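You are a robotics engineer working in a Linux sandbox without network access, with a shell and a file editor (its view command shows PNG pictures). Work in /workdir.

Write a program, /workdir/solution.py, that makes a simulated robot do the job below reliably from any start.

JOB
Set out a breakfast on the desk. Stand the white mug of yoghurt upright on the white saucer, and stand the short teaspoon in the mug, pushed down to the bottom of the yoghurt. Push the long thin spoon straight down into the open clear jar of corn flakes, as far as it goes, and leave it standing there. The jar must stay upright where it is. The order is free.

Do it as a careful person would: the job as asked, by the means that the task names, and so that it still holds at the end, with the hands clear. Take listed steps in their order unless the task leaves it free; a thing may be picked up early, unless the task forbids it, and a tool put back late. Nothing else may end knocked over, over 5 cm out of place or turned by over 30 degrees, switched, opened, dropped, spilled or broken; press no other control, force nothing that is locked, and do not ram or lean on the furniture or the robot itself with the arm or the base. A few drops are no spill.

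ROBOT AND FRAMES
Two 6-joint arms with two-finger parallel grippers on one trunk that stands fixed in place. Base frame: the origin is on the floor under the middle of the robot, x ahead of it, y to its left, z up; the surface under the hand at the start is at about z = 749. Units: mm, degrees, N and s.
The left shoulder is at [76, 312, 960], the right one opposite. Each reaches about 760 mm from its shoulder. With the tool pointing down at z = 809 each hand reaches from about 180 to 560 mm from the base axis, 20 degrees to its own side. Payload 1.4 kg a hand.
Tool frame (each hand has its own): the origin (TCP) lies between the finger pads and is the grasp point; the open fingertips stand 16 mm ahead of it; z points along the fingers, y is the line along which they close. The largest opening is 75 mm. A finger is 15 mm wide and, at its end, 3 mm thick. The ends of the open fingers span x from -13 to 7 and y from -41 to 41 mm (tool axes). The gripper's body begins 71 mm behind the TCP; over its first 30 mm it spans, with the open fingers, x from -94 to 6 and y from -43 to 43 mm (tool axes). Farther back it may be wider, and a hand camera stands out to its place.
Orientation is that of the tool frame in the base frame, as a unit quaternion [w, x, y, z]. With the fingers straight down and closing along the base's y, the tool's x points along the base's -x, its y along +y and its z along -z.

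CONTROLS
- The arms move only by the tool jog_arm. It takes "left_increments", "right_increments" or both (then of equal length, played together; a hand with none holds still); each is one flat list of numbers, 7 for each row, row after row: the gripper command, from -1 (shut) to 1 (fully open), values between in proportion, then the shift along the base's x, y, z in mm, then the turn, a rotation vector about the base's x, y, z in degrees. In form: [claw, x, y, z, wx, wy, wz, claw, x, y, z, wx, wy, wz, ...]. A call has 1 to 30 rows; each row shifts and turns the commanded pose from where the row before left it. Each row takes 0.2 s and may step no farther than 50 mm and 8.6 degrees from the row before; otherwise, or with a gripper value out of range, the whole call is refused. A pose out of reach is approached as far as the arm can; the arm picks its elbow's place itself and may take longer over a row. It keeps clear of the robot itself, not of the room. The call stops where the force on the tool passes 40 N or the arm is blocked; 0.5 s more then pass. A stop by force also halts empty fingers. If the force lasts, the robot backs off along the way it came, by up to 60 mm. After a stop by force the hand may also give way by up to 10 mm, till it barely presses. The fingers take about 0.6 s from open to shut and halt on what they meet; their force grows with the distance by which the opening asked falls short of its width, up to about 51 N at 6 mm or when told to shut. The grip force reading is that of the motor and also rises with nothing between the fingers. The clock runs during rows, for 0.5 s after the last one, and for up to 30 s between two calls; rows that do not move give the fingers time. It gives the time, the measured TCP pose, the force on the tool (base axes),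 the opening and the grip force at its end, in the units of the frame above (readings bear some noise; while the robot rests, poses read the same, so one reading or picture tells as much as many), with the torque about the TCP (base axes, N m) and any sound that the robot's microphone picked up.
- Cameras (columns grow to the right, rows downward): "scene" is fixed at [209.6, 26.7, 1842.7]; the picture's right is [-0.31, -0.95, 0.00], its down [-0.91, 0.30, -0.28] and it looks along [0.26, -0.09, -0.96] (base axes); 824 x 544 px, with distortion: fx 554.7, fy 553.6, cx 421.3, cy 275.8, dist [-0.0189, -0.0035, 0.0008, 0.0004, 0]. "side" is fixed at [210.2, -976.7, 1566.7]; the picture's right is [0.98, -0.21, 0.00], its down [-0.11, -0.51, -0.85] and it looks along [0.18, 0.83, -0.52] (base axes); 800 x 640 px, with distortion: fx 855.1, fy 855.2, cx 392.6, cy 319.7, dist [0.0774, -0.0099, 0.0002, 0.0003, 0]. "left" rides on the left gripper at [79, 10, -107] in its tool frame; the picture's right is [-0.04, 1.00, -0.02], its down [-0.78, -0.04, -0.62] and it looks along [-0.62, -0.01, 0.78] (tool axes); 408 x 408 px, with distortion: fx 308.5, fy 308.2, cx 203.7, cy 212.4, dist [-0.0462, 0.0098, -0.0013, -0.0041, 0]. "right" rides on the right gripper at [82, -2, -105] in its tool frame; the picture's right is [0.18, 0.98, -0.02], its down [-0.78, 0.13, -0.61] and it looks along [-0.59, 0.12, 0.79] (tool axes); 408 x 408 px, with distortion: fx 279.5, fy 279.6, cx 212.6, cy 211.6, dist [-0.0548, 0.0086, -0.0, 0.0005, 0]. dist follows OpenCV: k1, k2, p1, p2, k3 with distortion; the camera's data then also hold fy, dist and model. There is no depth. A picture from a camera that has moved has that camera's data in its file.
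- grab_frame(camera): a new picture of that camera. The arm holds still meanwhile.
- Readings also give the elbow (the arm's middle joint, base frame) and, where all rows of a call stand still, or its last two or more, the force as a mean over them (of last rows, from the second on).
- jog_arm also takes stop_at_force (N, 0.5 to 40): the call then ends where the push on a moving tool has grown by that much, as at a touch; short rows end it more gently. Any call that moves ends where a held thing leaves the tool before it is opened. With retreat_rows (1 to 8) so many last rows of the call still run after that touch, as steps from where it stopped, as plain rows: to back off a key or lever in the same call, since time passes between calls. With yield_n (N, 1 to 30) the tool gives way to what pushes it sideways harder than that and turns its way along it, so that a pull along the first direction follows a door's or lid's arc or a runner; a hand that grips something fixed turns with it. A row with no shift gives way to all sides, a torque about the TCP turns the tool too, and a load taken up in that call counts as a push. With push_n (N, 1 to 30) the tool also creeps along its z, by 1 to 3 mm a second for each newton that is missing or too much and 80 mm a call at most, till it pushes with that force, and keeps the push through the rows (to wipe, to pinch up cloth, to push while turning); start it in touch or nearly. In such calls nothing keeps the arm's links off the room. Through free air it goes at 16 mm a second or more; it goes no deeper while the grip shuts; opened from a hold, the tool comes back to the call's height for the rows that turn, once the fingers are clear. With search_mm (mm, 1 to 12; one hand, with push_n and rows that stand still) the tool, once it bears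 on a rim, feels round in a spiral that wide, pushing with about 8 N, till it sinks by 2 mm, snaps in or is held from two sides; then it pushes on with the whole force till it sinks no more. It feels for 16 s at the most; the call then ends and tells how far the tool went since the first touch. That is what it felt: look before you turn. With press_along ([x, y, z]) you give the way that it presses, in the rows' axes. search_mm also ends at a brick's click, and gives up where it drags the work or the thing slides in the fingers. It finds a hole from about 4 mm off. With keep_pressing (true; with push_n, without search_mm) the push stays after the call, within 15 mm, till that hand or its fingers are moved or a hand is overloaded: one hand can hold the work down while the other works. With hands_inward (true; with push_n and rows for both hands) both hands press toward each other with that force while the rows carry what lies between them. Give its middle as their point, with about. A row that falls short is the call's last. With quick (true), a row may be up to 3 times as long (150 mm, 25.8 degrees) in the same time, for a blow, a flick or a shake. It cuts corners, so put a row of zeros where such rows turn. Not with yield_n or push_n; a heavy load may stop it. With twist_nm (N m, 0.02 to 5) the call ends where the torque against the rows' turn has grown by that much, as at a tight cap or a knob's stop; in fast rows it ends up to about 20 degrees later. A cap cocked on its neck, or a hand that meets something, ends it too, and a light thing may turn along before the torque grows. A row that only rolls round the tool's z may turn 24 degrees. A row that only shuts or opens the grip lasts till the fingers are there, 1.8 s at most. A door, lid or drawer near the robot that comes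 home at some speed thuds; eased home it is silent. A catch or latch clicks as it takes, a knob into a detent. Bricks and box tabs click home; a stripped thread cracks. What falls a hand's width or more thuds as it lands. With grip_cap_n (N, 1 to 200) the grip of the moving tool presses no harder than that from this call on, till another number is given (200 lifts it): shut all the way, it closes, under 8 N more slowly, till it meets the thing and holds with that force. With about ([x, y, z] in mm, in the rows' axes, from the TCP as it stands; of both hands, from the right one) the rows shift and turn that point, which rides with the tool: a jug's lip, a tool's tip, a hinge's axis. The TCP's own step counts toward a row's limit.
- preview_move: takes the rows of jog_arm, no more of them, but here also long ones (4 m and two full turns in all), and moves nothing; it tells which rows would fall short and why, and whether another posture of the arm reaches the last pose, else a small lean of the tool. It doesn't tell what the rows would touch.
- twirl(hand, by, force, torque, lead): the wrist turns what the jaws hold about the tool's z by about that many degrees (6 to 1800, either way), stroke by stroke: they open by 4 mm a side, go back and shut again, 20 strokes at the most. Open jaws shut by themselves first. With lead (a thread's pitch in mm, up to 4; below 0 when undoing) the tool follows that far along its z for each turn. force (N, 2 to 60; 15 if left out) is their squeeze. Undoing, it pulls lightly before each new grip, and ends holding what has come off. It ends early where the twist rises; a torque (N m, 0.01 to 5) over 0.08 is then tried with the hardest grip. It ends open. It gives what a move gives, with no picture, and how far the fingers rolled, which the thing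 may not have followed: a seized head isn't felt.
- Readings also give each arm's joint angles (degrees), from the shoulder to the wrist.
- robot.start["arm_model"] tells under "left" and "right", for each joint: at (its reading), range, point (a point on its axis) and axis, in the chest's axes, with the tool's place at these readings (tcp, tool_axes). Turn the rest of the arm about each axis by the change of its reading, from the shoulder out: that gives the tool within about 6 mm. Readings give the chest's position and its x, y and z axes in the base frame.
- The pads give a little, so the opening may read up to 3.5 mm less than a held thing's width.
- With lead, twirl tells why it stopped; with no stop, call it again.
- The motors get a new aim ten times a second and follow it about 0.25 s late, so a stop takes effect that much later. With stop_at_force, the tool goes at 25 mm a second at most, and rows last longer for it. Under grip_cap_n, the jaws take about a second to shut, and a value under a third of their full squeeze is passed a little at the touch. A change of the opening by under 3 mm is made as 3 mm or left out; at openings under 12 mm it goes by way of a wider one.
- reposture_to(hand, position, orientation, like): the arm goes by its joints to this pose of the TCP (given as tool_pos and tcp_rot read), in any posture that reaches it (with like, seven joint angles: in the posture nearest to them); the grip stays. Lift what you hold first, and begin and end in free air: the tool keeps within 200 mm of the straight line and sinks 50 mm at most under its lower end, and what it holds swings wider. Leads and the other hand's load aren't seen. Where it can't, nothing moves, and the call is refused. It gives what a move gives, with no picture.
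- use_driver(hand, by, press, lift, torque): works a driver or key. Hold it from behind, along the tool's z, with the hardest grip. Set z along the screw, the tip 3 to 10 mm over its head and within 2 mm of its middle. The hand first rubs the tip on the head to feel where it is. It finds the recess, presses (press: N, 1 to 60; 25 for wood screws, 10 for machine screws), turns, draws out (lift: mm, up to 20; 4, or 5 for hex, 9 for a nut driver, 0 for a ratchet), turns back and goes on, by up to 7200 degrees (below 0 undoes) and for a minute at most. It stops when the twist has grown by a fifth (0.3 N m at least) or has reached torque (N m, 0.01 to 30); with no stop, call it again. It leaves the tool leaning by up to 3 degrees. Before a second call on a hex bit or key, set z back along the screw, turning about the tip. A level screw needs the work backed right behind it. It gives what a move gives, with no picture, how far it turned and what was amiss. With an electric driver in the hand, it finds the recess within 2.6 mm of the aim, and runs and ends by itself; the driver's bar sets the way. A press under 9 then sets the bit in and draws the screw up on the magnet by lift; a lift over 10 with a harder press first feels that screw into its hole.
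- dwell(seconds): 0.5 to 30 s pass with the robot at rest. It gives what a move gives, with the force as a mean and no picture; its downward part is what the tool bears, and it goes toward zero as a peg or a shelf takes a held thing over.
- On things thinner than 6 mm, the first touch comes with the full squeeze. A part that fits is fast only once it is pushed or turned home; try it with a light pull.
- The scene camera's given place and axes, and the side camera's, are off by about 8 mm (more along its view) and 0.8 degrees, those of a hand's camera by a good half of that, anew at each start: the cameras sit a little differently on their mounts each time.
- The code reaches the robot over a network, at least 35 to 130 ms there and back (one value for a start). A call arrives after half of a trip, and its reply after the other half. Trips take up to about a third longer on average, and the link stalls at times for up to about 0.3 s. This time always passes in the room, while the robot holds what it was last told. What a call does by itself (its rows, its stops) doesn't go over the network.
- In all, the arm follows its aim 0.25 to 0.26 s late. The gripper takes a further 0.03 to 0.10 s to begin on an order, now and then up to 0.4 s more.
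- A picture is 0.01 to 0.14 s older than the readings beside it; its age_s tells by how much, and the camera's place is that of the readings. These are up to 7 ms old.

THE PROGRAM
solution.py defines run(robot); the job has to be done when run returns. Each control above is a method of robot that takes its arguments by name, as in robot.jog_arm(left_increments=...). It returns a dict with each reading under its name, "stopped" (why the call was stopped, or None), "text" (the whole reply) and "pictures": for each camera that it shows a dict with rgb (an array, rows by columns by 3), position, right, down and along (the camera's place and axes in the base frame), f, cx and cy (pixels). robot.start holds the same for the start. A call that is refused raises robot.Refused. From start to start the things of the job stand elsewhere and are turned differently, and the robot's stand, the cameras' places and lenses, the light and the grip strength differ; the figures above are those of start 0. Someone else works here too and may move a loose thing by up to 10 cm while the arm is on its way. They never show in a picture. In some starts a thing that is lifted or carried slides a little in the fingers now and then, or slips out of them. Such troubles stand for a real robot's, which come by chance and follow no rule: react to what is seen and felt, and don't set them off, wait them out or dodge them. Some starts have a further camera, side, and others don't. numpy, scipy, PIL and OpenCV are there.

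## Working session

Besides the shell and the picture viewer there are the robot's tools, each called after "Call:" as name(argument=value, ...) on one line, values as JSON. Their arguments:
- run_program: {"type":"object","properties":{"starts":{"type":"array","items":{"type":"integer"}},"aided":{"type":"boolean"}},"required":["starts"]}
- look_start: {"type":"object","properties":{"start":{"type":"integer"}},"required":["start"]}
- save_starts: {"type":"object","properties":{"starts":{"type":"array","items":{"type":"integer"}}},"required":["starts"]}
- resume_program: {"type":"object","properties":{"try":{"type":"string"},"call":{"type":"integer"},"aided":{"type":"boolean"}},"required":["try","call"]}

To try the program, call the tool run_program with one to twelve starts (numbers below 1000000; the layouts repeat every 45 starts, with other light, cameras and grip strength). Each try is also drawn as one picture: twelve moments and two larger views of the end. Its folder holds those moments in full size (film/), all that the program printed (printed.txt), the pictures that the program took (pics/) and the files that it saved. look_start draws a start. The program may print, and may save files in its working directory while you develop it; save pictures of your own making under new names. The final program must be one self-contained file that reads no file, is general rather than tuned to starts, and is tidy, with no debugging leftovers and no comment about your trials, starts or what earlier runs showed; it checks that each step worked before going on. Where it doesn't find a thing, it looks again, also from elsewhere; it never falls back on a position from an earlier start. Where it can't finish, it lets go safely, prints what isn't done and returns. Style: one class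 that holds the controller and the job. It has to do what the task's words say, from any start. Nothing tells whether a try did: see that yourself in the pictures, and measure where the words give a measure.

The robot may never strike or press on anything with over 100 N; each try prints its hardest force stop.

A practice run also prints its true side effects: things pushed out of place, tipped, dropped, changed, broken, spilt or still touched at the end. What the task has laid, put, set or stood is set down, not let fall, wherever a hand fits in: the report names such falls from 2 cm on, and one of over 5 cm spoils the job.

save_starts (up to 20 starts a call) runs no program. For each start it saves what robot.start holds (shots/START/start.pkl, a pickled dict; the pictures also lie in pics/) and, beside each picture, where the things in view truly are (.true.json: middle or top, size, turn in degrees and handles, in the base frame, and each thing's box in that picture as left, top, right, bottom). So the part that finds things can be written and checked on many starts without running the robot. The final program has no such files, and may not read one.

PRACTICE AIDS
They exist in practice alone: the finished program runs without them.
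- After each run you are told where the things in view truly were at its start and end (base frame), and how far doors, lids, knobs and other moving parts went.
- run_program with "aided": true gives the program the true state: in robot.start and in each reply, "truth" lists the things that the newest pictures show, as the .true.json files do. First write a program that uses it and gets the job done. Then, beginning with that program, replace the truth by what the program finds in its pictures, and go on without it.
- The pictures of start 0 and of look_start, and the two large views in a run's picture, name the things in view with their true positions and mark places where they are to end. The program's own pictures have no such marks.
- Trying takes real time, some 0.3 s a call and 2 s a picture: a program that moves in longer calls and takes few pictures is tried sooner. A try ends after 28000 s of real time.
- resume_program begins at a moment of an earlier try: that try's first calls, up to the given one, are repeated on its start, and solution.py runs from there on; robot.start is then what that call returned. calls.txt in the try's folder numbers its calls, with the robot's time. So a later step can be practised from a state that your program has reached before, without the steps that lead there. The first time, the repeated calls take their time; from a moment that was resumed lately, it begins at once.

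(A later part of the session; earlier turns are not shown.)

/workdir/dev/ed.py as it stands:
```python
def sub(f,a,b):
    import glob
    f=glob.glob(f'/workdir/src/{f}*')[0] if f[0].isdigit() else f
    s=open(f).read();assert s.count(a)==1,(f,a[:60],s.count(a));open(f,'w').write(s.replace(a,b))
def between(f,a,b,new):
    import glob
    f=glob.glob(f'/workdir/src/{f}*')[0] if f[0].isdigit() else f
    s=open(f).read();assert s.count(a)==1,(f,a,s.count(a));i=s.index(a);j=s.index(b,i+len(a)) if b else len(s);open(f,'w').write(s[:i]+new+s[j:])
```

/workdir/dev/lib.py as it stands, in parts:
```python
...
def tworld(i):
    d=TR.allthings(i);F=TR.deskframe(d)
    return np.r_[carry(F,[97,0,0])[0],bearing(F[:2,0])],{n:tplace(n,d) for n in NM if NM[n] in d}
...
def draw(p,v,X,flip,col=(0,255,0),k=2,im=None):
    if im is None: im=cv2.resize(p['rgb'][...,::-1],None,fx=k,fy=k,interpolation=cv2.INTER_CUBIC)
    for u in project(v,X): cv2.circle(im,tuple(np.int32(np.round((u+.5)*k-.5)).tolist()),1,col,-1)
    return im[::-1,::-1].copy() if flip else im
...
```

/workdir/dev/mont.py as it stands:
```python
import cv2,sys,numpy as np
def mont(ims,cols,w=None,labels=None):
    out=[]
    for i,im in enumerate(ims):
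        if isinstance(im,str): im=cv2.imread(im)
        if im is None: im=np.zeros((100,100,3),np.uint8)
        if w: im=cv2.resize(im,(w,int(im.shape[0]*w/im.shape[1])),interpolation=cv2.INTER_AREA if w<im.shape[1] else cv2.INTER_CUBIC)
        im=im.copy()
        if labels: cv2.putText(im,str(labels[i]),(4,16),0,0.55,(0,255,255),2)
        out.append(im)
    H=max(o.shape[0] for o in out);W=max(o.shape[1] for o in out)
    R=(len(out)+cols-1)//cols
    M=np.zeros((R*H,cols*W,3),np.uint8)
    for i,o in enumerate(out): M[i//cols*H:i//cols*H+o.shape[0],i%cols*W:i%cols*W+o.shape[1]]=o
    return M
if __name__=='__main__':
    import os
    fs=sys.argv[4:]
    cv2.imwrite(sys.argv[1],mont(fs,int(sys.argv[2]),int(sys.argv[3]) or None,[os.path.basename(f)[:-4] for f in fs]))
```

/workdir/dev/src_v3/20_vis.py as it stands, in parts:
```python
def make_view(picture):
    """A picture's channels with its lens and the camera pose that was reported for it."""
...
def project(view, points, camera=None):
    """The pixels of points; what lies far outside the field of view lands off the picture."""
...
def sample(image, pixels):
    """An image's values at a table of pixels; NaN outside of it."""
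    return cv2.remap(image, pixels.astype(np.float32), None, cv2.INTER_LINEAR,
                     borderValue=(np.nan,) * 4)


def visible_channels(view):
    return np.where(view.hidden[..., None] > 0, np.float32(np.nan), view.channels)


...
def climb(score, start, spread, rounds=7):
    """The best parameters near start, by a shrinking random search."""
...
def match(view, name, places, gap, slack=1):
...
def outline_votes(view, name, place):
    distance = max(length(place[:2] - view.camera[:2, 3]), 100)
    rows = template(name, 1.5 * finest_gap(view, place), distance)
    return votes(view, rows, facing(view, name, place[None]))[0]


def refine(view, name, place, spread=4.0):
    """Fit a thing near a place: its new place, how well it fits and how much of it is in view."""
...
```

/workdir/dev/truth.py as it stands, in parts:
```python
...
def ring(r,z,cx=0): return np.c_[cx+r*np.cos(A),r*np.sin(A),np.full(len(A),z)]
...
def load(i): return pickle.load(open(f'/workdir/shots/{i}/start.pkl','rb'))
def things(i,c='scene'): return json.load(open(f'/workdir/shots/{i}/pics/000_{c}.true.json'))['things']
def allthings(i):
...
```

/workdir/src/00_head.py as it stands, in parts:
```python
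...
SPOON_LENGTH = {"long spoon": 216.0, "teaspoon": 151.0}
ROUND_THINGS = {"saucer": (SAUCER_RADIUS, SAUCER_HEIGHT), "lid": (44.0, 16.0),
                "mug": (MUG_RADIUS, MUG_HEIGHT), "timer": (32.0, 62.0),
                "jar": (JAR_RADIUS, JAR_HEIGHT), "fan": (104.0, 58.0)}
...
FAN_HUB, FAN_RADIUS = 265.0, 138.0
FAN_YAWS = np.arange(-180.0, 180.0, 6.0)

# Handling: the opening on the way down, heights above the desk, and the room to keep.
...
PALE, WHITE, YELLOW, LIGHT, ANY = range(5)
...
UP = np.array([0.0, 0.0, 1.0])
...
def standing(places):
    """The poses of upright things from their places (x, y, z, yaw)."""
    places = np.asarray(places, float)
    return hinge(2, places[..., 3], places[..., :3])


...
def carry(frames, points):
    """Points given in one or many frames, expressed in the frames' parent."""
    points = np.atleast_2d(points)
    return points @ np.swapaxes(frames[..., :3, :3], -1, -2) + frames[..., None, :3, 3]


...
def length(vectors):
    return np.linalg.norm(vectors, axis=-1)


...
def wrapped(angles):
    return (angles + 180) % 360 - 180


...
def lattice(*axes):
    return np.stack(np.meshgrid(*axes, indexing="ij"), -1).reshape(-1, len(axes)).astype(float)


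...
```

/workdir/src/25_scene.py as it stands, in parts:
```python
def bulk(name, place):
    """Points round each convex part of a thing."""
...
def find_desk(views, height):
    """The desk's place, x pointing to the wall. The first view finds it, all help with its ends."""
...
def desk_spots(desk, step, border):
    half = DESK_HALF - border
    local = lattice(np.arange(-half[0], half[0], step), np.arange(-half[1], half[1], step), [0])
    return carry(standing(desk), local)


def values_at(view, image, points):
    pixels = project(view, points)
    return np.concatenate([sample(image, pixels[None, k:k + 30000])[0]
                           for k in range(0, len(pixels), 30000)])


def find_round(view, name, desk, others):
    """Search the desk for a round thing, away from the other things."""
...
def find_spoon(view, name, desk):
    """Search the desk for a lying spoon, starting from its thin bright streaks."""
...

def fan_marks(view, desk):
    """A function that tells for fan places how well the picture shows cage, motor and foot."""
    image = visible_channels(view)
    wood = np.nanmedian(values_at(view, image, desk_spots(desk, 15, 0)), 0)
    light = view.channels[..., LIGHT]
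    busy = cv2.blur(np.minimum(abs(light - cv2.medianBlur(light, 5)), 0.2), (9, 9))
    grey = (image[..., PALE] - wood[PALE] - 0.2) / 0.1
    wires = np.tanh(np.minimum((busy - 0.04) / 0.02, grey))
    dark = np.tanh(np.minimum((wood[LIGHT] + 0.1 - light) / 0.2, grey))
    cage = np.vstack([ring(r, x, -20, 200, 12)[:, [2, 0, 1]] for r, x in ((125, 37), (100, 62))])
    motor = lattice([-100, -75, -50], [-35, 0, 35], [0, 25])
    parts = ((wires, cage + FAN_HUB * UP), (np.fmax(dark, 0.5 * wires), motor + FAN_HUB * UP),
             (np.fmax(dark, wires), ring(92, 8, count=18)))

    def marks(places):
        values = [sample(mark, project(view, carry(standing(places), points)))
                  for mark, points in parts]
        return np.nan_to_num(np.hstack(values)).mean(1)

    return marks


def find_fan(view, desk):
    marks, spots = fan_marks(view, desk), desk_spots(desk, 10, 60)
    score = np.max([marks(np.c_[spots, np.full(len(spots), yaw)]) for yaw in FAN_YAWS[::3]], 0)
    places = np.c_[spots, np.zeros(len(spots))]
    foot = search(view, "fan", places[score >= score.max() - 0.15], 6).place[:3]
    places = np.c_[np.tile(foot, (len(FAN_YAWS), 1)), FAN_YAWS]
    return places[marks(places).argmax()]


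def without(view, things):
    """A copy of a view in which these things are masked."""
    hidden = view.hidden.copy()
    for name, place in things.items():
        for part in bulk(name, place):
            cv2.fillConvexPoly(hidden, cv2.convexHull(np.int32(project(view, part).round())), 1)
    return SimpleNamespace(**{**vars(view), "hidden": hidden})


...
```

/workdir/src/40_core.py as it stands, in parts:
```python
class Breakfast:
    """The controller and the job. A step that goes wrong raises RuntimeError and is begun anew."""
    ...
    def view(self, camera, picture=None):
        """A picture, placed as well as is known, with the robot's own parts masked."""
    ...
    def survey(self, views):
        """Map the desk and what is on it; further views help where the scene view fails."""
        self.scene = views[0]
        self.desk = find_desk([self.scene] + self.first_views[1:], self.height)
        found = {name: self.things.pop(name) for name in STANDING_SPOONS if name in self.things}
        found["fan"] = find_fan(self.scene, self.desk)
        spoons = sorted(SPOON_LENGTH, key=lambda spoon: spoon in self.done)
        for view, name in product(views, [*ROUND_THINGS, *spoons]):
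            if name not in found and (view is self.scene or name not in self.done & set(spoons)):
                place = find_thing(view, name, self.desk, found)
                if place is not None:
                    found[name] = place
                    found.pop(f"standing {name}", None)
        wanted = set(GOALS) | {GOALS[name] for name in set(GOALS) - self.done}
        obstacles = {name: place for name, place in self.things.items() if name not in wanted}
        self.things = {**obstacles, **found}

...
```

View /workdir/dev/m1.png

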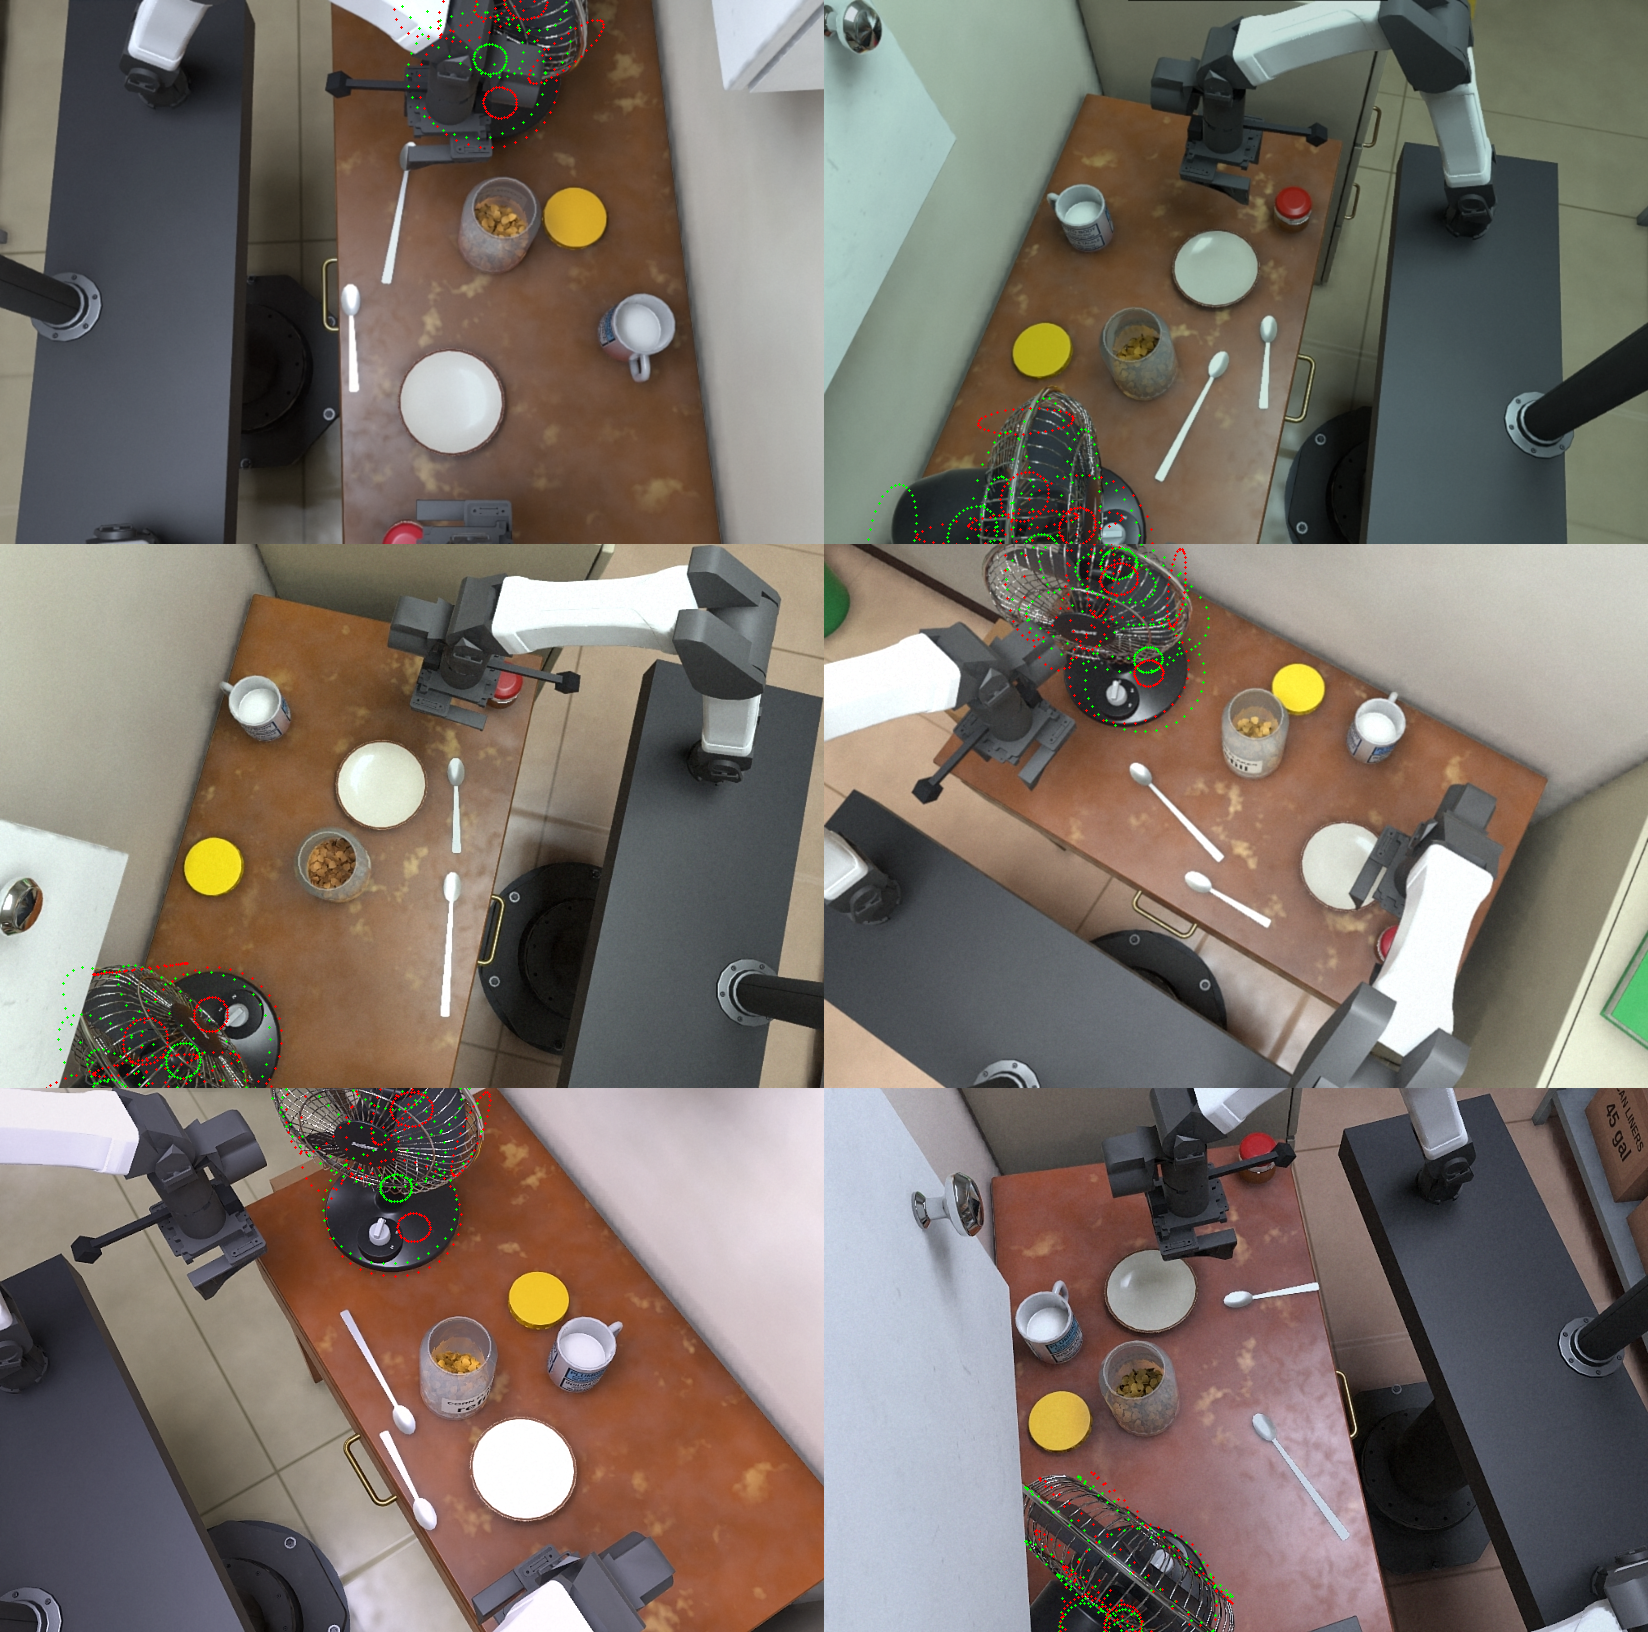

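```bash
cd /workdir/dev; export OMP_NUM_THREADS=1 OPENBLAS_NUM_THREADS=1; cp -r ../src src_v4
cat > e.py <<'E'
from ed import *
between('25','def fan_marks(view, desk):','def without(','''def fan_marks(view, desk):
    """How much each pixel looks like the fan's wire cage, and like its dark foot and motor."""
    image = visible_channels(view)
    wood = np.nanmedian(values_at(view, image, desk_spots(desk, 15, 0)), 0)
    light = view.channels[..., LIGHT]
    busy = cv2.blur(np.minimum(abs(light - cv2.medianBlur(light, 5)), 0.2), (9, 9))
    grey = (image[..., PALE] - wood[PALE] - 0.2) / 0.1
    return np.tanh(np.minimum([(busy - 0.04) / 0.02, (wood[LIGHT] + 0.1 - light) / 0.2], grey))


def find_fan(views, desk):
    """The fan, which faces away from the wall. The first view finds it, all help with its foot."""
    view, (wires, dark) = views[0], fan_marks(views[0], desk)
    cage = np.vstack([ring(r, x, -20, 200, 12)[:, [2, 0, 1]] for r, x in ((125, 37), (100, 62))])
    motor = lattice([-100, -75, -50], [-35, 0, 35], [0, 25])
    parts = ((wires, cage + FAN_HUB * UP), (np.fmax(dark, 0.5 * wires), motor + FAN_HUB * UP),
             (np.fmax(dark, wires), ring(92, 8, count=18)))

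    def score(places):
        marks = [sample(mark, project(view, carry(standing(places), points)))
                 for mark, points in parts]
        feet = sum(match(other, "fan", places, 10) for other in views)
        return np.nan_to_num(np.hstack(marks), nan=0.2).mean(1) + feet

    def cover(place):
        inside = without(view, {"fan": place}).hidden > 0
        return np.nansum(np.maximum(wires, 0.3 * np.minimum(dark, 0))[inside])

    spots, yaws = desk_spots(desk, 12, 60), desk[3] + np.arange(110, 251, 10)
    places = np.c_[np.repeat(spots, len(yaws), 0), np.tile(yaws, len(spots))]
    foot = refine(view, "fan", places[score(places).argmax()], 6).place[:3]
    return max((np.r_[foot, yaw] for yaw in np.arange(yaws[0], yaws[-1], 4)), key=cover)


''')
sub('00','FAN_YAWS = np.arange(-180.0, 180.0, 6.0)\n','')
sub('40','''        self.desk = find_desk([self.scene] + self.first_views[1:], self.height)
''','''        self.desk = find_desk([self.scene, *self.first_views[1:]], self.height)
''')
sub('40','find_fan(self.scene, self.desk)','find_fan([self.scene, *self.first_views[1:]], self.desk)')
E
python3 e.py
cat > f8.py <<'E'
from lib import *
def one(i):
    S=TR.load(i);B=Breakfast(SimpleNamespace(start=S));D,W=tworld(i)
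    if 'fan' not in W: return
    V=B.first_views;desk=find_desk(V,749);t0=time.time();p=find_fan(V,desk);t=W['fan']
    return i,int(length((p-t)[:2])),int(abs(wrapped(p[3]-t[3]))),round(time.time()-t0,1)
from multiprocessing import Pool
E=[o for o in Pool(2).map(one,TR.STARTS) if o]
print(np.percentile([e[1:] for e in E],[50,90],axis=0).tolist(),[e for e in E if e[1]>35 or e[2]>20])
E
time python3 f8.py
```

```text
[[13.5, 2.0, 1.2], [26.0, 16.0, 1.3]] [(7, 14, 24, 1.2), (11, 28, 88, 1.2), (32, 14, 42, 1.2), (42, 1, 76, 1.2), (65, 30, 82, 1.2), (1000, 40, 30, 1.2), (1056, 11, 21, 1.2)]
real	1m46.277s
user	3m2.756s
sys	0m26.114s
```

```bash
cd /workdir/dev; export OMP_NUM_THREADS=1 OPENBLAS_NUM_THREADS=1
cat > f7.py <<'E'
from lib import *
ims=[]
for i in map(int,sys.argv[1:]):
    S=TR.load(i);B=Breakfast(SimpleNamespace(start=S));D,W=tworld(i);V=B.first_views;desk=find_desk(V,749);p=find_fan(V,desk);t=W['fan']
    pic=S['pictures']['scene'];v=V[0]
    im=draw(pic,v,np.vstack(bulk('fan',t)),False,k=1)
    im=draw(pic,v,np.vstack(bulk('fan',np.float64(p))),False,(0,0,255),1,im)
    ims.append(im);print(i,p,t)
cv2.imwrite('m1.png',mont(ims,2,700))
E
python3 f7.py 11 42 65 1000
```

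```text
11 [595.  271.9 749.  143.6] [ 623.  273.  753. -128.]
42 [665.1 249.5 749.  155.5] [ 664.  248.  749. -128.]
65 [154.1 746.  749.  258.7] [ 170.  720.  760. -184.]
1000 [536.8 346.2 749.  140.4] [ 523.  308.  758. -189.]
```

View /workdir/dev/m1.png

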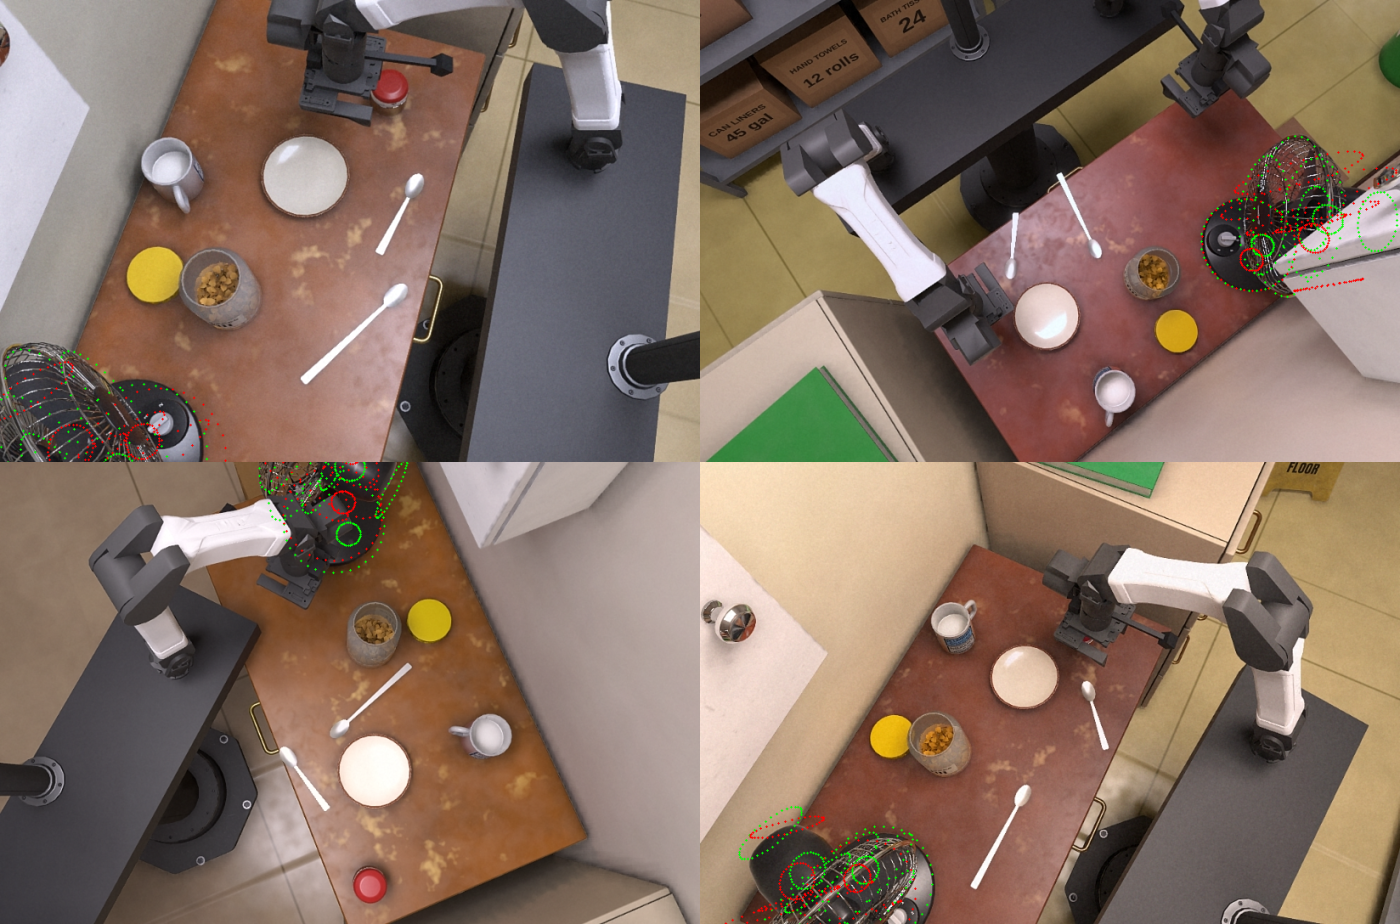

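```bash
cd /workdir/dev; export OMP_NUM_THREADS=1 OPENBLAS_NUM_THREADS=1
cat > e.py <<'E'
from ed import *
sub('25','foot = refine(view, "fan", places[score(places).argmax()], 6).place[:3]','foot = climb(score, places[score(places).argmax()], [6, 6, 0, 5], 4)[:3]')
E
python3 e.py
cat > f8.py <<'E'
from lib import *
def one(i):
    S=TR.load(i);B=Breakfast(SimpleNamespace(start=S));D,W=tworld(i)
    if 'fan' not in W: return
    V=B.first_views;desk=find_desk(V,749);t0=time.time();p=find_fan(V,desk);t=W['fan']
    l=refine(V[0],'lid',np.r_[W['lid'][:2],749,0],12).place-W['lid'] if 'lid' in W else np.zeros(4)
    return i,int(length((p-t)[:2])),int(length((p-t-l)[:2])),int(abs(wrapped(p[3]-t[3])))
from multiprocessing import Pool
E=[o for o in Pool(2).map(one,TR.STARTS) if o]
print(np.percentile([e[1:] for e in E],[50,90],axis=0).tolist(),[e for e in E if e[1]>35 or e[2]>20 or e[3]>20])
E
time python3 f8.py
cat > v2.py <<'E'
from lib import *
ims=[]
for i in map(int,sys.argv[1:]):
    S=TR.load(i);B=Breakfast(SimpleNamespace(start=S));B.survey(B.first_views[:1]);D,W=tworld(i);v=B.scene;pic=S['pictures']['scene']
    im=draw(pic,v,np.vstack([np.vstack(bulk(n,p)) for n,p in B.things.items()]),False,k=1);ims.append(im)
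    print(i,set(W)-set(B.things),find_round(v,'jar',B.desk,{k:p for k,p in B.things.items() if k!='jar'}),W['jar'],B.things.get('mug'),W['mug'])
cv2.imwrite('m1.png',mont(ims,2))
E
python3 v2.py 1029 1053 1059 1005
```

```text
[[13.0, 10.0, 4.0], [25.10000000000001, 22.200000000000017, 12.100000000000009]] [(3, 30, 30, 3), (4, 30, 30, 2), (11, 23, 42, 11), (12, 32, 32, 10), (18, 9, 9, 118), (20, 26, 12, 123), (32, 15, 10, 46), (40, 24, 24, 4), (65, 38, 15, 42), (1000, 36, 36, 22), (1003, 29, 29, 4), (1038, 22, 22, 4), (1039, 37, 37, 2), (1045, 25, 25, 2), (1046, 10, 10, 104), (1047, 21, 21, 1), (1051, 25, 25, 7), (1056, 3, 5, 21)]
1029 {'timer', 'jar'} namespace(place=array([497.3,  38.2, 749. ,   0. ]), score=np.float64(0.6857335165243783), seen=np.float64(1.0), fit=np.float64(0.32822744005920323), unbroken=np.float64(0.6938775510204082)) [ 505.   37.  751. -113.] [ 705.1 -208.3  749.  -172. ] [ 712.2 -208.9  751.  -169. ]
1053 {'long spoon', 'jar'} namespace(place=array([548.4, -30.6, 749. ,   0. ]), score=np.float64(0.7096011063704725), seen=np.float64(1.0), fit=np.float64(0.4022604856393639), unbroken=np.float64(0.673469387755102)) [544. -28. 744. -19.] [ 724.9 -233.8  749.   -16. ] [ 721.1 -234.5  744.   -16. ]
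1059 {'timer'} namespace(place=array([599.4,  -7. , 749. ,   0. ]), score=np.float64(1.0185499472878676), seen=np.float64(1.0), fit=np.float64(0.724983283355545), unbroken=np.float64(0.8163265306122449)) [593.  -5. 759. -77.] [ 716.6 -256.5  749.   158. ] [ 709.5 -251.2  759.     4. ]
1005 {'timer', 'long spoon'} namespace(place=array([ 569. , -132.8,  749. ,    0. ]), score=np.float64(1.173020597417111), seen=np.float64(1.0), fit=np.float64(0.8229143645635186), unbroken=np.float64(0.9591836734693877)) [ 562. -121.  760.    2.] [ 677.6 -267.9  749.  -120. ] [ 667.7 -253.4  760.  -118. ]
real	1m48.793s
user	3m5.961s
sys	0m27.083s
```

View /workdir/dev/m1.png

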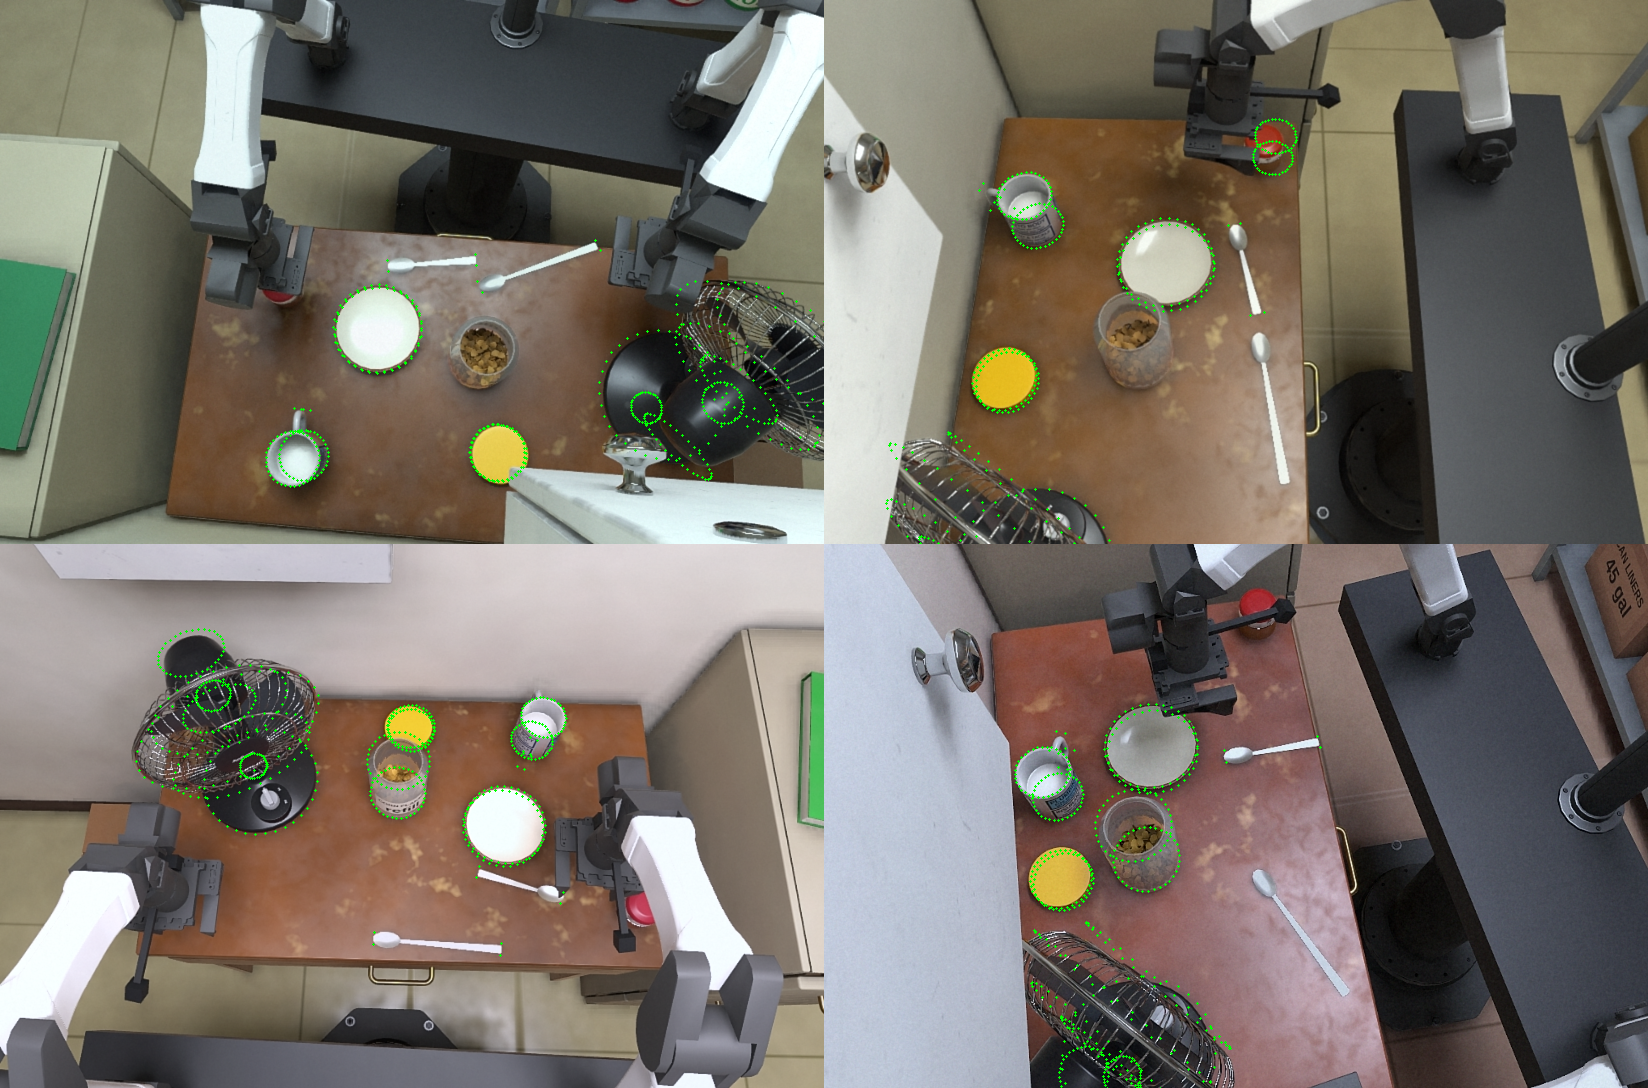

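```bash
cd /workdir/dev; export OMP_NUM_THREADS=1 OPENBLAS_NUM_THREADS=1
cat > v3.py <<'E'
from lib import *
for i in (1053,1005):
    S=TR.load(i);B=Breakfast(SimpleNamespace(start=S));B.survey(B.first_views[:1]);D,W=tworld(i);v=B.scene
    o={k:p for k,p in B.things.items() if k in ROUND_THINGS};vv=without(v,o)
    print(i,find_spoon(vv,'long spoon',B.desk),W['long spoon'],TR.allthings(i)['soda spoon'])
    r=refine(vv,'long spoon',np.r_[W['long spoon'][:2],749,W['long spoon'][3]],10);r=refine(vv,'long spoon',r.place,4);print(r,outline_votes(vv,'long spoon',r.place))
    print(D,B.desk)
L=np.array([[TR.allthings(i).get(n,{'size':[np.nan]})['size'][0] for n in ('soda spoon','teaspoon')] for i in TR.STARTS]);print(np.nanmin(L,0),np.nanmax(L,0))
E
python3 v3.py
```

```text
1053 namespace(place=array([ 392.6, -143.7,  749. ,  -75.8]), score=np.float64(0.3418049567955367), seen=np.float64(1.0), fit=np.float64(0.7029628291374788), unbroken=np.float64(0.7906976744186046)) [354.  38. 744. -79.] {'name': 'soda spoon', 'centre': [354.0, 38.0, 747.0], 'size': [216.0, 23.0, 5.0], 'yaw': -79.0, 'tilt': 0, 'foot_top_z': [744.0, 749.0], 'box': [428, 333, 466, 484]}
namespace(place=array([359.8,  33.3, 749. , -79.1]), score=np.float64(0.3232615800981651), seen=np.float64(1.0), fit=np.float64(0.8171416377495325), unbroken=np.float64(1.0)) [0.3 0.3 0.5 0.7 0.9 1.  1.  1.  1.  1.  1.  0.9 0.9 0.8 0.7 0.9 0.9 0.9 0.9 0.9 0.7 0.8 0.8 0.7 0.7 0.7 0.8 0.8 0.9 0.9 0.8 0.8 0.8 0.8 0.8 0.9 0.8 0.9 0.9 0.9 0.8 0.9
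 0.9]
[552.    5.6 744.    1. ] [555.5  10.1 749.    1.4]
1005 namespace(place=array([ 305.9, -249.2,  749. ,   -6.5]), score=np.float64(0.30892068165395065), seen=np.float64(1.0), fit=np.float64(0.6600775682569466), unbroken=np.float64(0.7209302325581395)) [378.  42. 760. -71.] {'name': 'soda spoon', 'centre': [378.0, 42.0, 762.0], 'size': [216.0, 23.0, 5.0], 'yaw': -71.0, 'tilt': 0, 'foot_top_z': [760.0, 765.0], 'box': [428, 326, 525, 452]}
namespace(place=array([381.5,  33.1, 749. , -70.4]), score=np.float64(0.2044929615108549), seen=np.float64(1.0), fit=np.float64(0.6073100254450761), unbroken=np.float64(0.9302325581395349)) [0.2 0.2 0.3 0.4 0.8 0.8 0.8 0.9 0.8 0.9 0.9 0.8 0.7 0.7 0.5 0.2 0.2 0.2 0.2 0.5 0.6 0.8 0.7 0.7 0.5 0.6 0.6 0.6 0.7 0.6 0.5 0.6 0.7 0.7 0.7 0.7 0.6 0.7 0.7 0.7 0.7 0.7
 0.8]
[524.3 -94.9 760.   -7. ] [522.1 -91.3 749.   -7.2]
[216. 151.] [216. 151.]
```

```bash
cd /workdir/dev; export OMP_NUM_THREADS=1 OPENBLAS_NUM_THREADS=1
cat > e.py <<'E'
from ed import *
sub('40','[*ROUND_THINGS, *spoons])','[*ROUND_THINGS, *spoons, spoons[0]])')
E
python3 e.py
cat > v4.py <<'E'
from lib import *
def one(i):
    S=TR.load(i);B=Breakfast(SimpleNamespace(start=S));B.survey(B.first_views[:1]);D,W=tworld(i);v=B.scene;R={}
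    sh=np.median([B.things[n][:2]-W[n][:2] for n in W if n in B.things],0)
    T={n:np.r_[p[:2]+sh,749,p[3]] for n,p in W.items()};T['fan']=B.things['fan']
    for n in ('long spoon','teaspoon','jar','mug','saucer'):
        if n in T:
            vv=without(v,{k:p for k,p in T.items() if k!=n}) if n in SPOON_LENGTH else v
            r=refine(vv,n,T[n],4);T[n]=r.place;R[n]=r
    for n in SPOON_LENGTH: R['false '+n]=find_spoon(without(v,T),n,B.desk)
    for n in ('jar','mug','saucer'): R['false '+n]=find_round(v,n,B.desk,{k:p for k,p in T.items() if k in ['fan']+list(ROUND_THINGS)[:list(ROUND_THINGS).index(n)+1]})
    return i,B.desk,T,R,B.things,v.hidden
from multiprocessing import Pool
O=Pool(2).map(one,TR.STARTS);pickle.dump(O,open('v4.pkl','wb'))
E
time python3 v4.py
cat > v5.py <<'E'
from lib import *
O=pickle.load(open('v4.pkl','rb'))
for n in ('long spoon','teaspoon','jar','mug','saucer'):
    for a in ('fit','unbroken','score'):
        t=sorted((round(float(getattr(o[3][n],a)),2),o[0]) for o in O if n in o[3] and o[3][n].seen>0.9)
        f=sorted((round(float(getattr(o[3]['false '+n],a)),2),o[0]) for o in O if o[3]['false '+n].seen>0.9 and len(o[2])>=7)
        print(n,a,t[:5],'| false',f[-5:])
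E
python3 v5.py
```

```text
long spoon fit [(0.61, 1005), (0.73, 12), (0.77, 1018), (0.8, 11), (0.81, 28)] | false [(0.47, 31), (0.48, 44), (0.49, 1038), (0.58, 30), (0.62, 6)]
long spoon unbroken [(0.93, 1005), (0.95, 8), (0.95, 1002), (0.98, 4), (0.98, 12)] | false [(0.7, 4), (0.7, 31), (0.7, 1035), (0.74, 30), (0.81, 6)]
long spoon score [(0.2, 1005), (0.26, 12), (0.29, 1018), (0.3, 11), (0.3, 28)] | false [(0.25, 1038), (0.27, 6), (0.27, 31), (0.29, 44), (0.31, 1056)]
teaspoon fit [(0.67, 1002), (0.68, 12), (0.76, 1044), (0.77, 5), (0.78, 1036)] | false [(0.49, 1032), (0.51, 1038), (0.53, 30), (0.55, 6), (0.61, 31)]
teaspoon unbroken [(0.91, 1002), (0.93, 4), (0.95, 1055), (0.98, 32), (0.98, 1010)] | false [(0.7, 1038), (0.71, 1032), (0.72, 6), (0.72, 30), (0.79, 31)]
teaspoon score [(0.24, 12), (0.24, 1002), (0.27, 5), (0.28, 1021), (0.28, 1044)] | false [(0.26, 32), (0.27, 4), (0.28, 1038), (0.3, 44), (0.35, 31)]
jar fit [(0.33, 1029), (0.4, 1053), (0.45, 12), (0.6, 1036), (0.62, 14)] | false [(0.42, 1000), (0.42, 1035), (0.42, 1042), (0.45, 10), (0.47, 13)]
jar unbroken [(0.67, 1053), (0.71, 1029), (0.71, 1043), (0.73, 14), (0.78, 19)] | false [(0.61, 41), (0.63, 0), (0.63, 10), (0.63, 1045), (0.67, 1025)]
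jar score [(0.69, 1029), (0.71, 1053), (0.72, 33), (0.74, 14), (0.76, 1024)] | false [(0.69, 1035), (0.71, 10), (0.71, 13), (0.71, 45), (0.71, 1000)]
mug fit [(0.69, 1029), (0.71, 5), (0.72, 14), (0.73, 1038), (0.74, 3)] | false [(0.5, 1039), (0.51, 13), (0.52, 1024), (0.53, 12), (0.54, 1006)]
mug unbroken [(0.82, 1029), (0.85, 3), (0.85, 5), (0.89, 1038), (0.9, 6)] | false [(0.74, 1024), (0.74, 1043), (0.76, 41), (0.77, 1003), (0.79, 1041)]
mug score [(0.66, 1029), (0.68, 5), (0.68, 14), (0.69, 1016), (0.69, 1038)] | false [(0.48, 1024), (0.49, 1016), (0.51, 13), (0.52, 12), (0.53, 1006)]
saucer fit [(0.9, 1053), (0.93, 31), (0.93, 1051), (0.95, 1028), (0.95, 1038)] | false [(0.44, 83), (0.44, 1030), (0.45, 30), (0.45, 1041), (0.45, 1049)]
saucer unbroken [(0.94, 1051), (0.94, 1053), (1.0, 0), (1.0, 1), (1.0, 3)] | false [(0.64, 1035), (0.67, 1041), (0.69, 9), (0.69, 1022), (0.72, 1025)]
saucer score [(0.86, 1053), (0.88, 31), (0.88, 1038), (0.88, 1051), (0.89, 33)] | false [(0.38, 1041), (0.39, 30), (0.4, 83), (0.4, 1025), (0.4, 1049)]
real	8m10.822s
user	15m38.627s
sys	0m25.109s
```

```bash
cd /workdir/dev; export OMP_NUM_THREADS=1 OPENBLAS_NUM_THREADS=1
cat > v6.py <<'E'
from lib import *
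O=pickle.load(open('v4.pkl','rb'));ims=[];lab=[]
O.sort(key=lambda o:o[3]['jar'].score-o[3]['false jar'].score)
for o in O[:12]:
    pic=TR.load(o[0])['pictures']['scene'];v=make_view(pic)
    for k in ('jar','false jar'):
        r=o[3][k];u=project(v,r.place[:3]+70*UP)
        im=draw(pic,v,np.vstack(bulk('jar',r.place))[::2],False,k=2)
        ims.append(cv2.getRectSubPix(im,(250,250),tuple(2*u)));lab.append(f'{o[0]} {k[0]} {r.score:.2f} {r.fit:.2f}')
cv2.imwrite('m1.png',mont(ims,6,None,lab))
E
python3 v6.py
```

```text
(no output)
```

View /workdir/dev/m1.png

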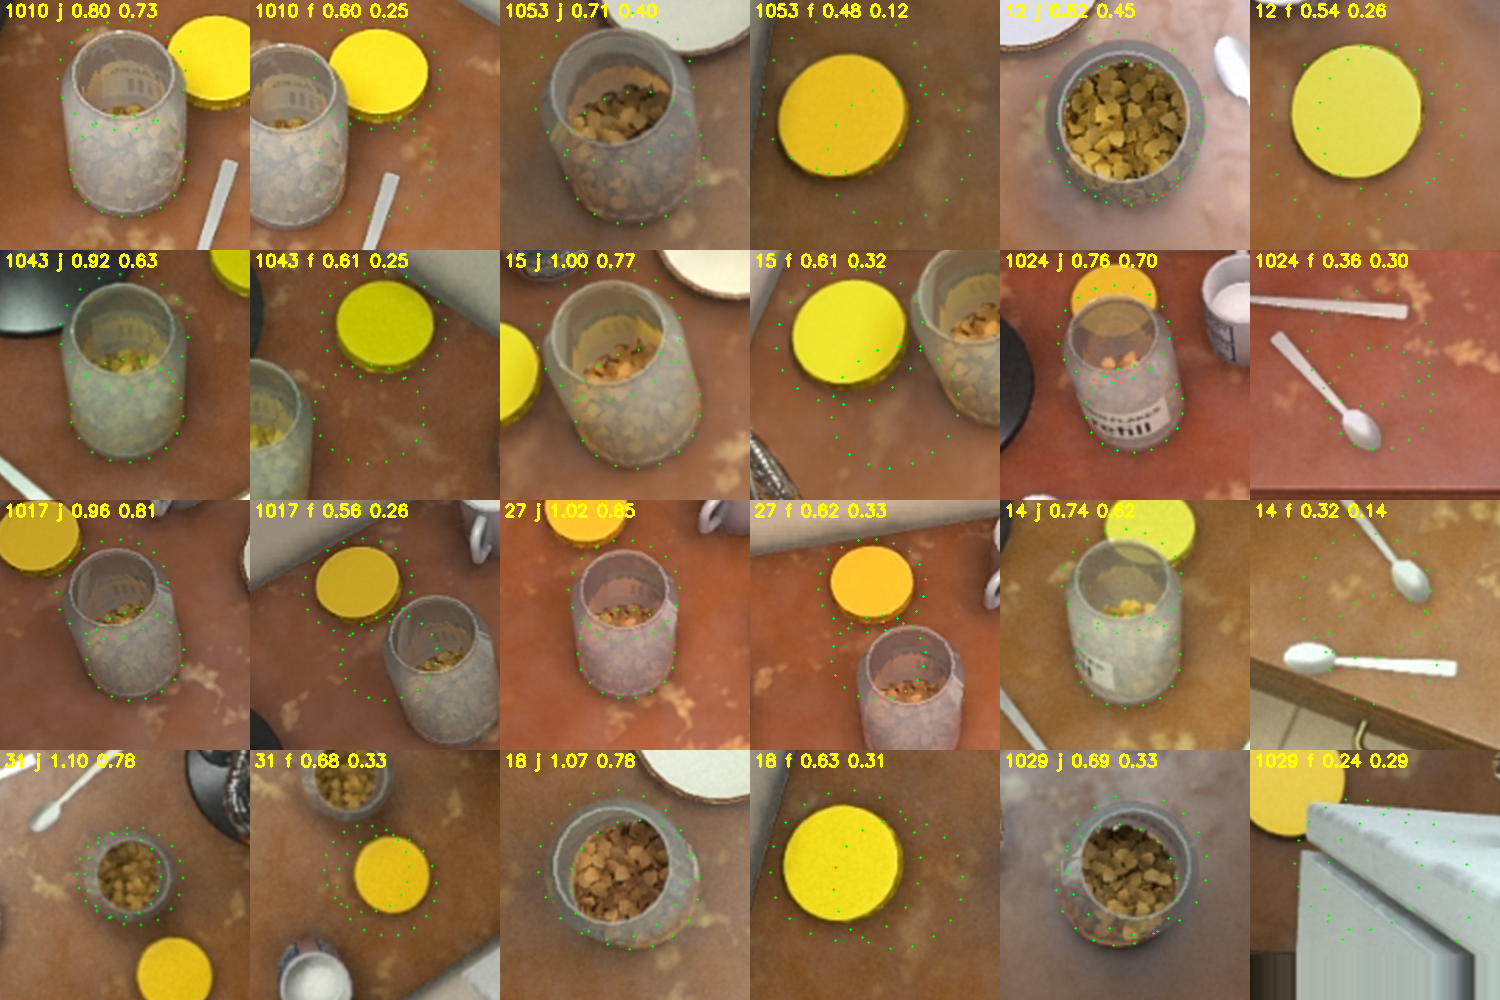

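```bash
cd /workdir/dev; export OMP_NUM_THREADS=1 OPENBLAS_NUM_THREADS=1; ls sv | wc -l; ls sv | head -5; cat s8.py; ls ../runs | head -0; ls -d ../runs/02* | wc -l
cat > v7.py <<'E'
from lib import *
O=pickle.load(open('v4.pkl','rb'))
def one(o):
    i,desk,T,R,th,hid=o
    v=make_view(TR.load(i)['pictures']['scene']);v.hidden=hid;out=[]
    others={k:p for k,p in th.items() if k in ROUND_THINGS and k!='jar'}
    for vv in (without(v,{k:p for k,p in others.items() if k=='lid'}),without(v,others)):
        t=find_round(vv,'jar',desk,others);f=find_round(vv,'jar',desk,{**others,'jar':T['jar']})
        out.append([t.score,t.fit,f.score,f.fit,length((t.place-T['jar'])[:2])])
    return out
from multiprocessing import Pool
X=np.array(Pool(2).map(one,O));I=np.array([o[0] for o in O]);np.set_printoptions(precision=2)
for k in (0,1):
    x=X[:,k];print('true',np.sort(x[:,0])[:6],np.sort(x[:,1])[:6],'false',np.sort(x[:,2])[-6:],np.sort(x[:,3])[-6:],'margin',np.sort(x[:,0]-x[:,2])[:5],'shift',np.sort(x[:,4])[-6:],I[np.argsort(x[:,4])[-6:]])
E
time python3 v7.py
```

```text
102
000_0_0.pkl
000_10_0.pkl
000_11_0.pkl
000_12_0.pkl
000_13_0.pkl
from lib import *
def one(f):
    p,v,desk,T=svload(f);W={n:tplace(n,T) for n in NM if NM[n] in T and T[NM[n]]['tilt']<20};o=[]
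    th={'fan':find_fan(v,desk)};E={}
    for n in [*ROUND_THINGS][:-1]+sorted(SPOON_LENGTH,key=lambda n:n not in W):
        x=find_thing(v,n,desk,th)
        if x is not None: th[n]=x
    for n in NM:
        if n in th and n in W:
            e=length((th[n]-W[n])[:2]);a=abs(wrapped(th[n][3]-W[n][3])) if n in GOALS else 0;E[n]=e
            if e>(5 if n not in('fan','timer') else 12) or a>12: o.append(f'{n} e{e:.0f} a{a:.0f}')
        elif n in th: o.append(f'{n} FALSE'+('?' if NM[n] not in T else ''))
        elif n in W:
            r=refine(v,n,W[n]);o.append(f'{n} MISS f{r.fit:.2f} s{r.seen:.1f}')
    return f[3:-4],o,E
from multiprocessing import Pool
O=Pool(2).map(one,sorted(glob.glob('sv/'+(sys.argv[1] if len(sys.argv)>1 else '*')+'.pkl')))
for f,o,E in O:
    if o: print(f,'; '.join(o))
print(len(O),{n:np.percentile([E[n] for _,_,E in O if n in E] or [0],[50,90]).round(1).tolist() for n in NM})
36
true [0.69 0.69 0.71 0.76 0.79 0.81] [0.33 0.4  0.46 0.6  0.63 0.69] false [0.41 0.42 0.43 0.44 0.44 0.5 ] [0.54 0.55 0.62 0.66 0.67 0.92] margin [0.43 0.44 0.45 0.45 0.47] shift [0.93 1.   1.1  1.14 1.17 1.57] [1046 1011    2 1004 1059    3]
true [0.67 0.69 0.69 0.76 0.79 0.81] [0.33 0.45 0.53 0.6  0.69 0.75] false [0.39 0.4  0.4  0.41 0.44 0.44] [0.67 0.7  0.74 0.79 0.92 1.  ] margin [0.42 0.43 0.44 0.47 0.49] shift [1.   1.1  1.14 1.17 1.18 1.57] [1011    2 1004 1059    8    3]
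real	1m38.148s
user	3m5.371s
sys	0m6.471s
```

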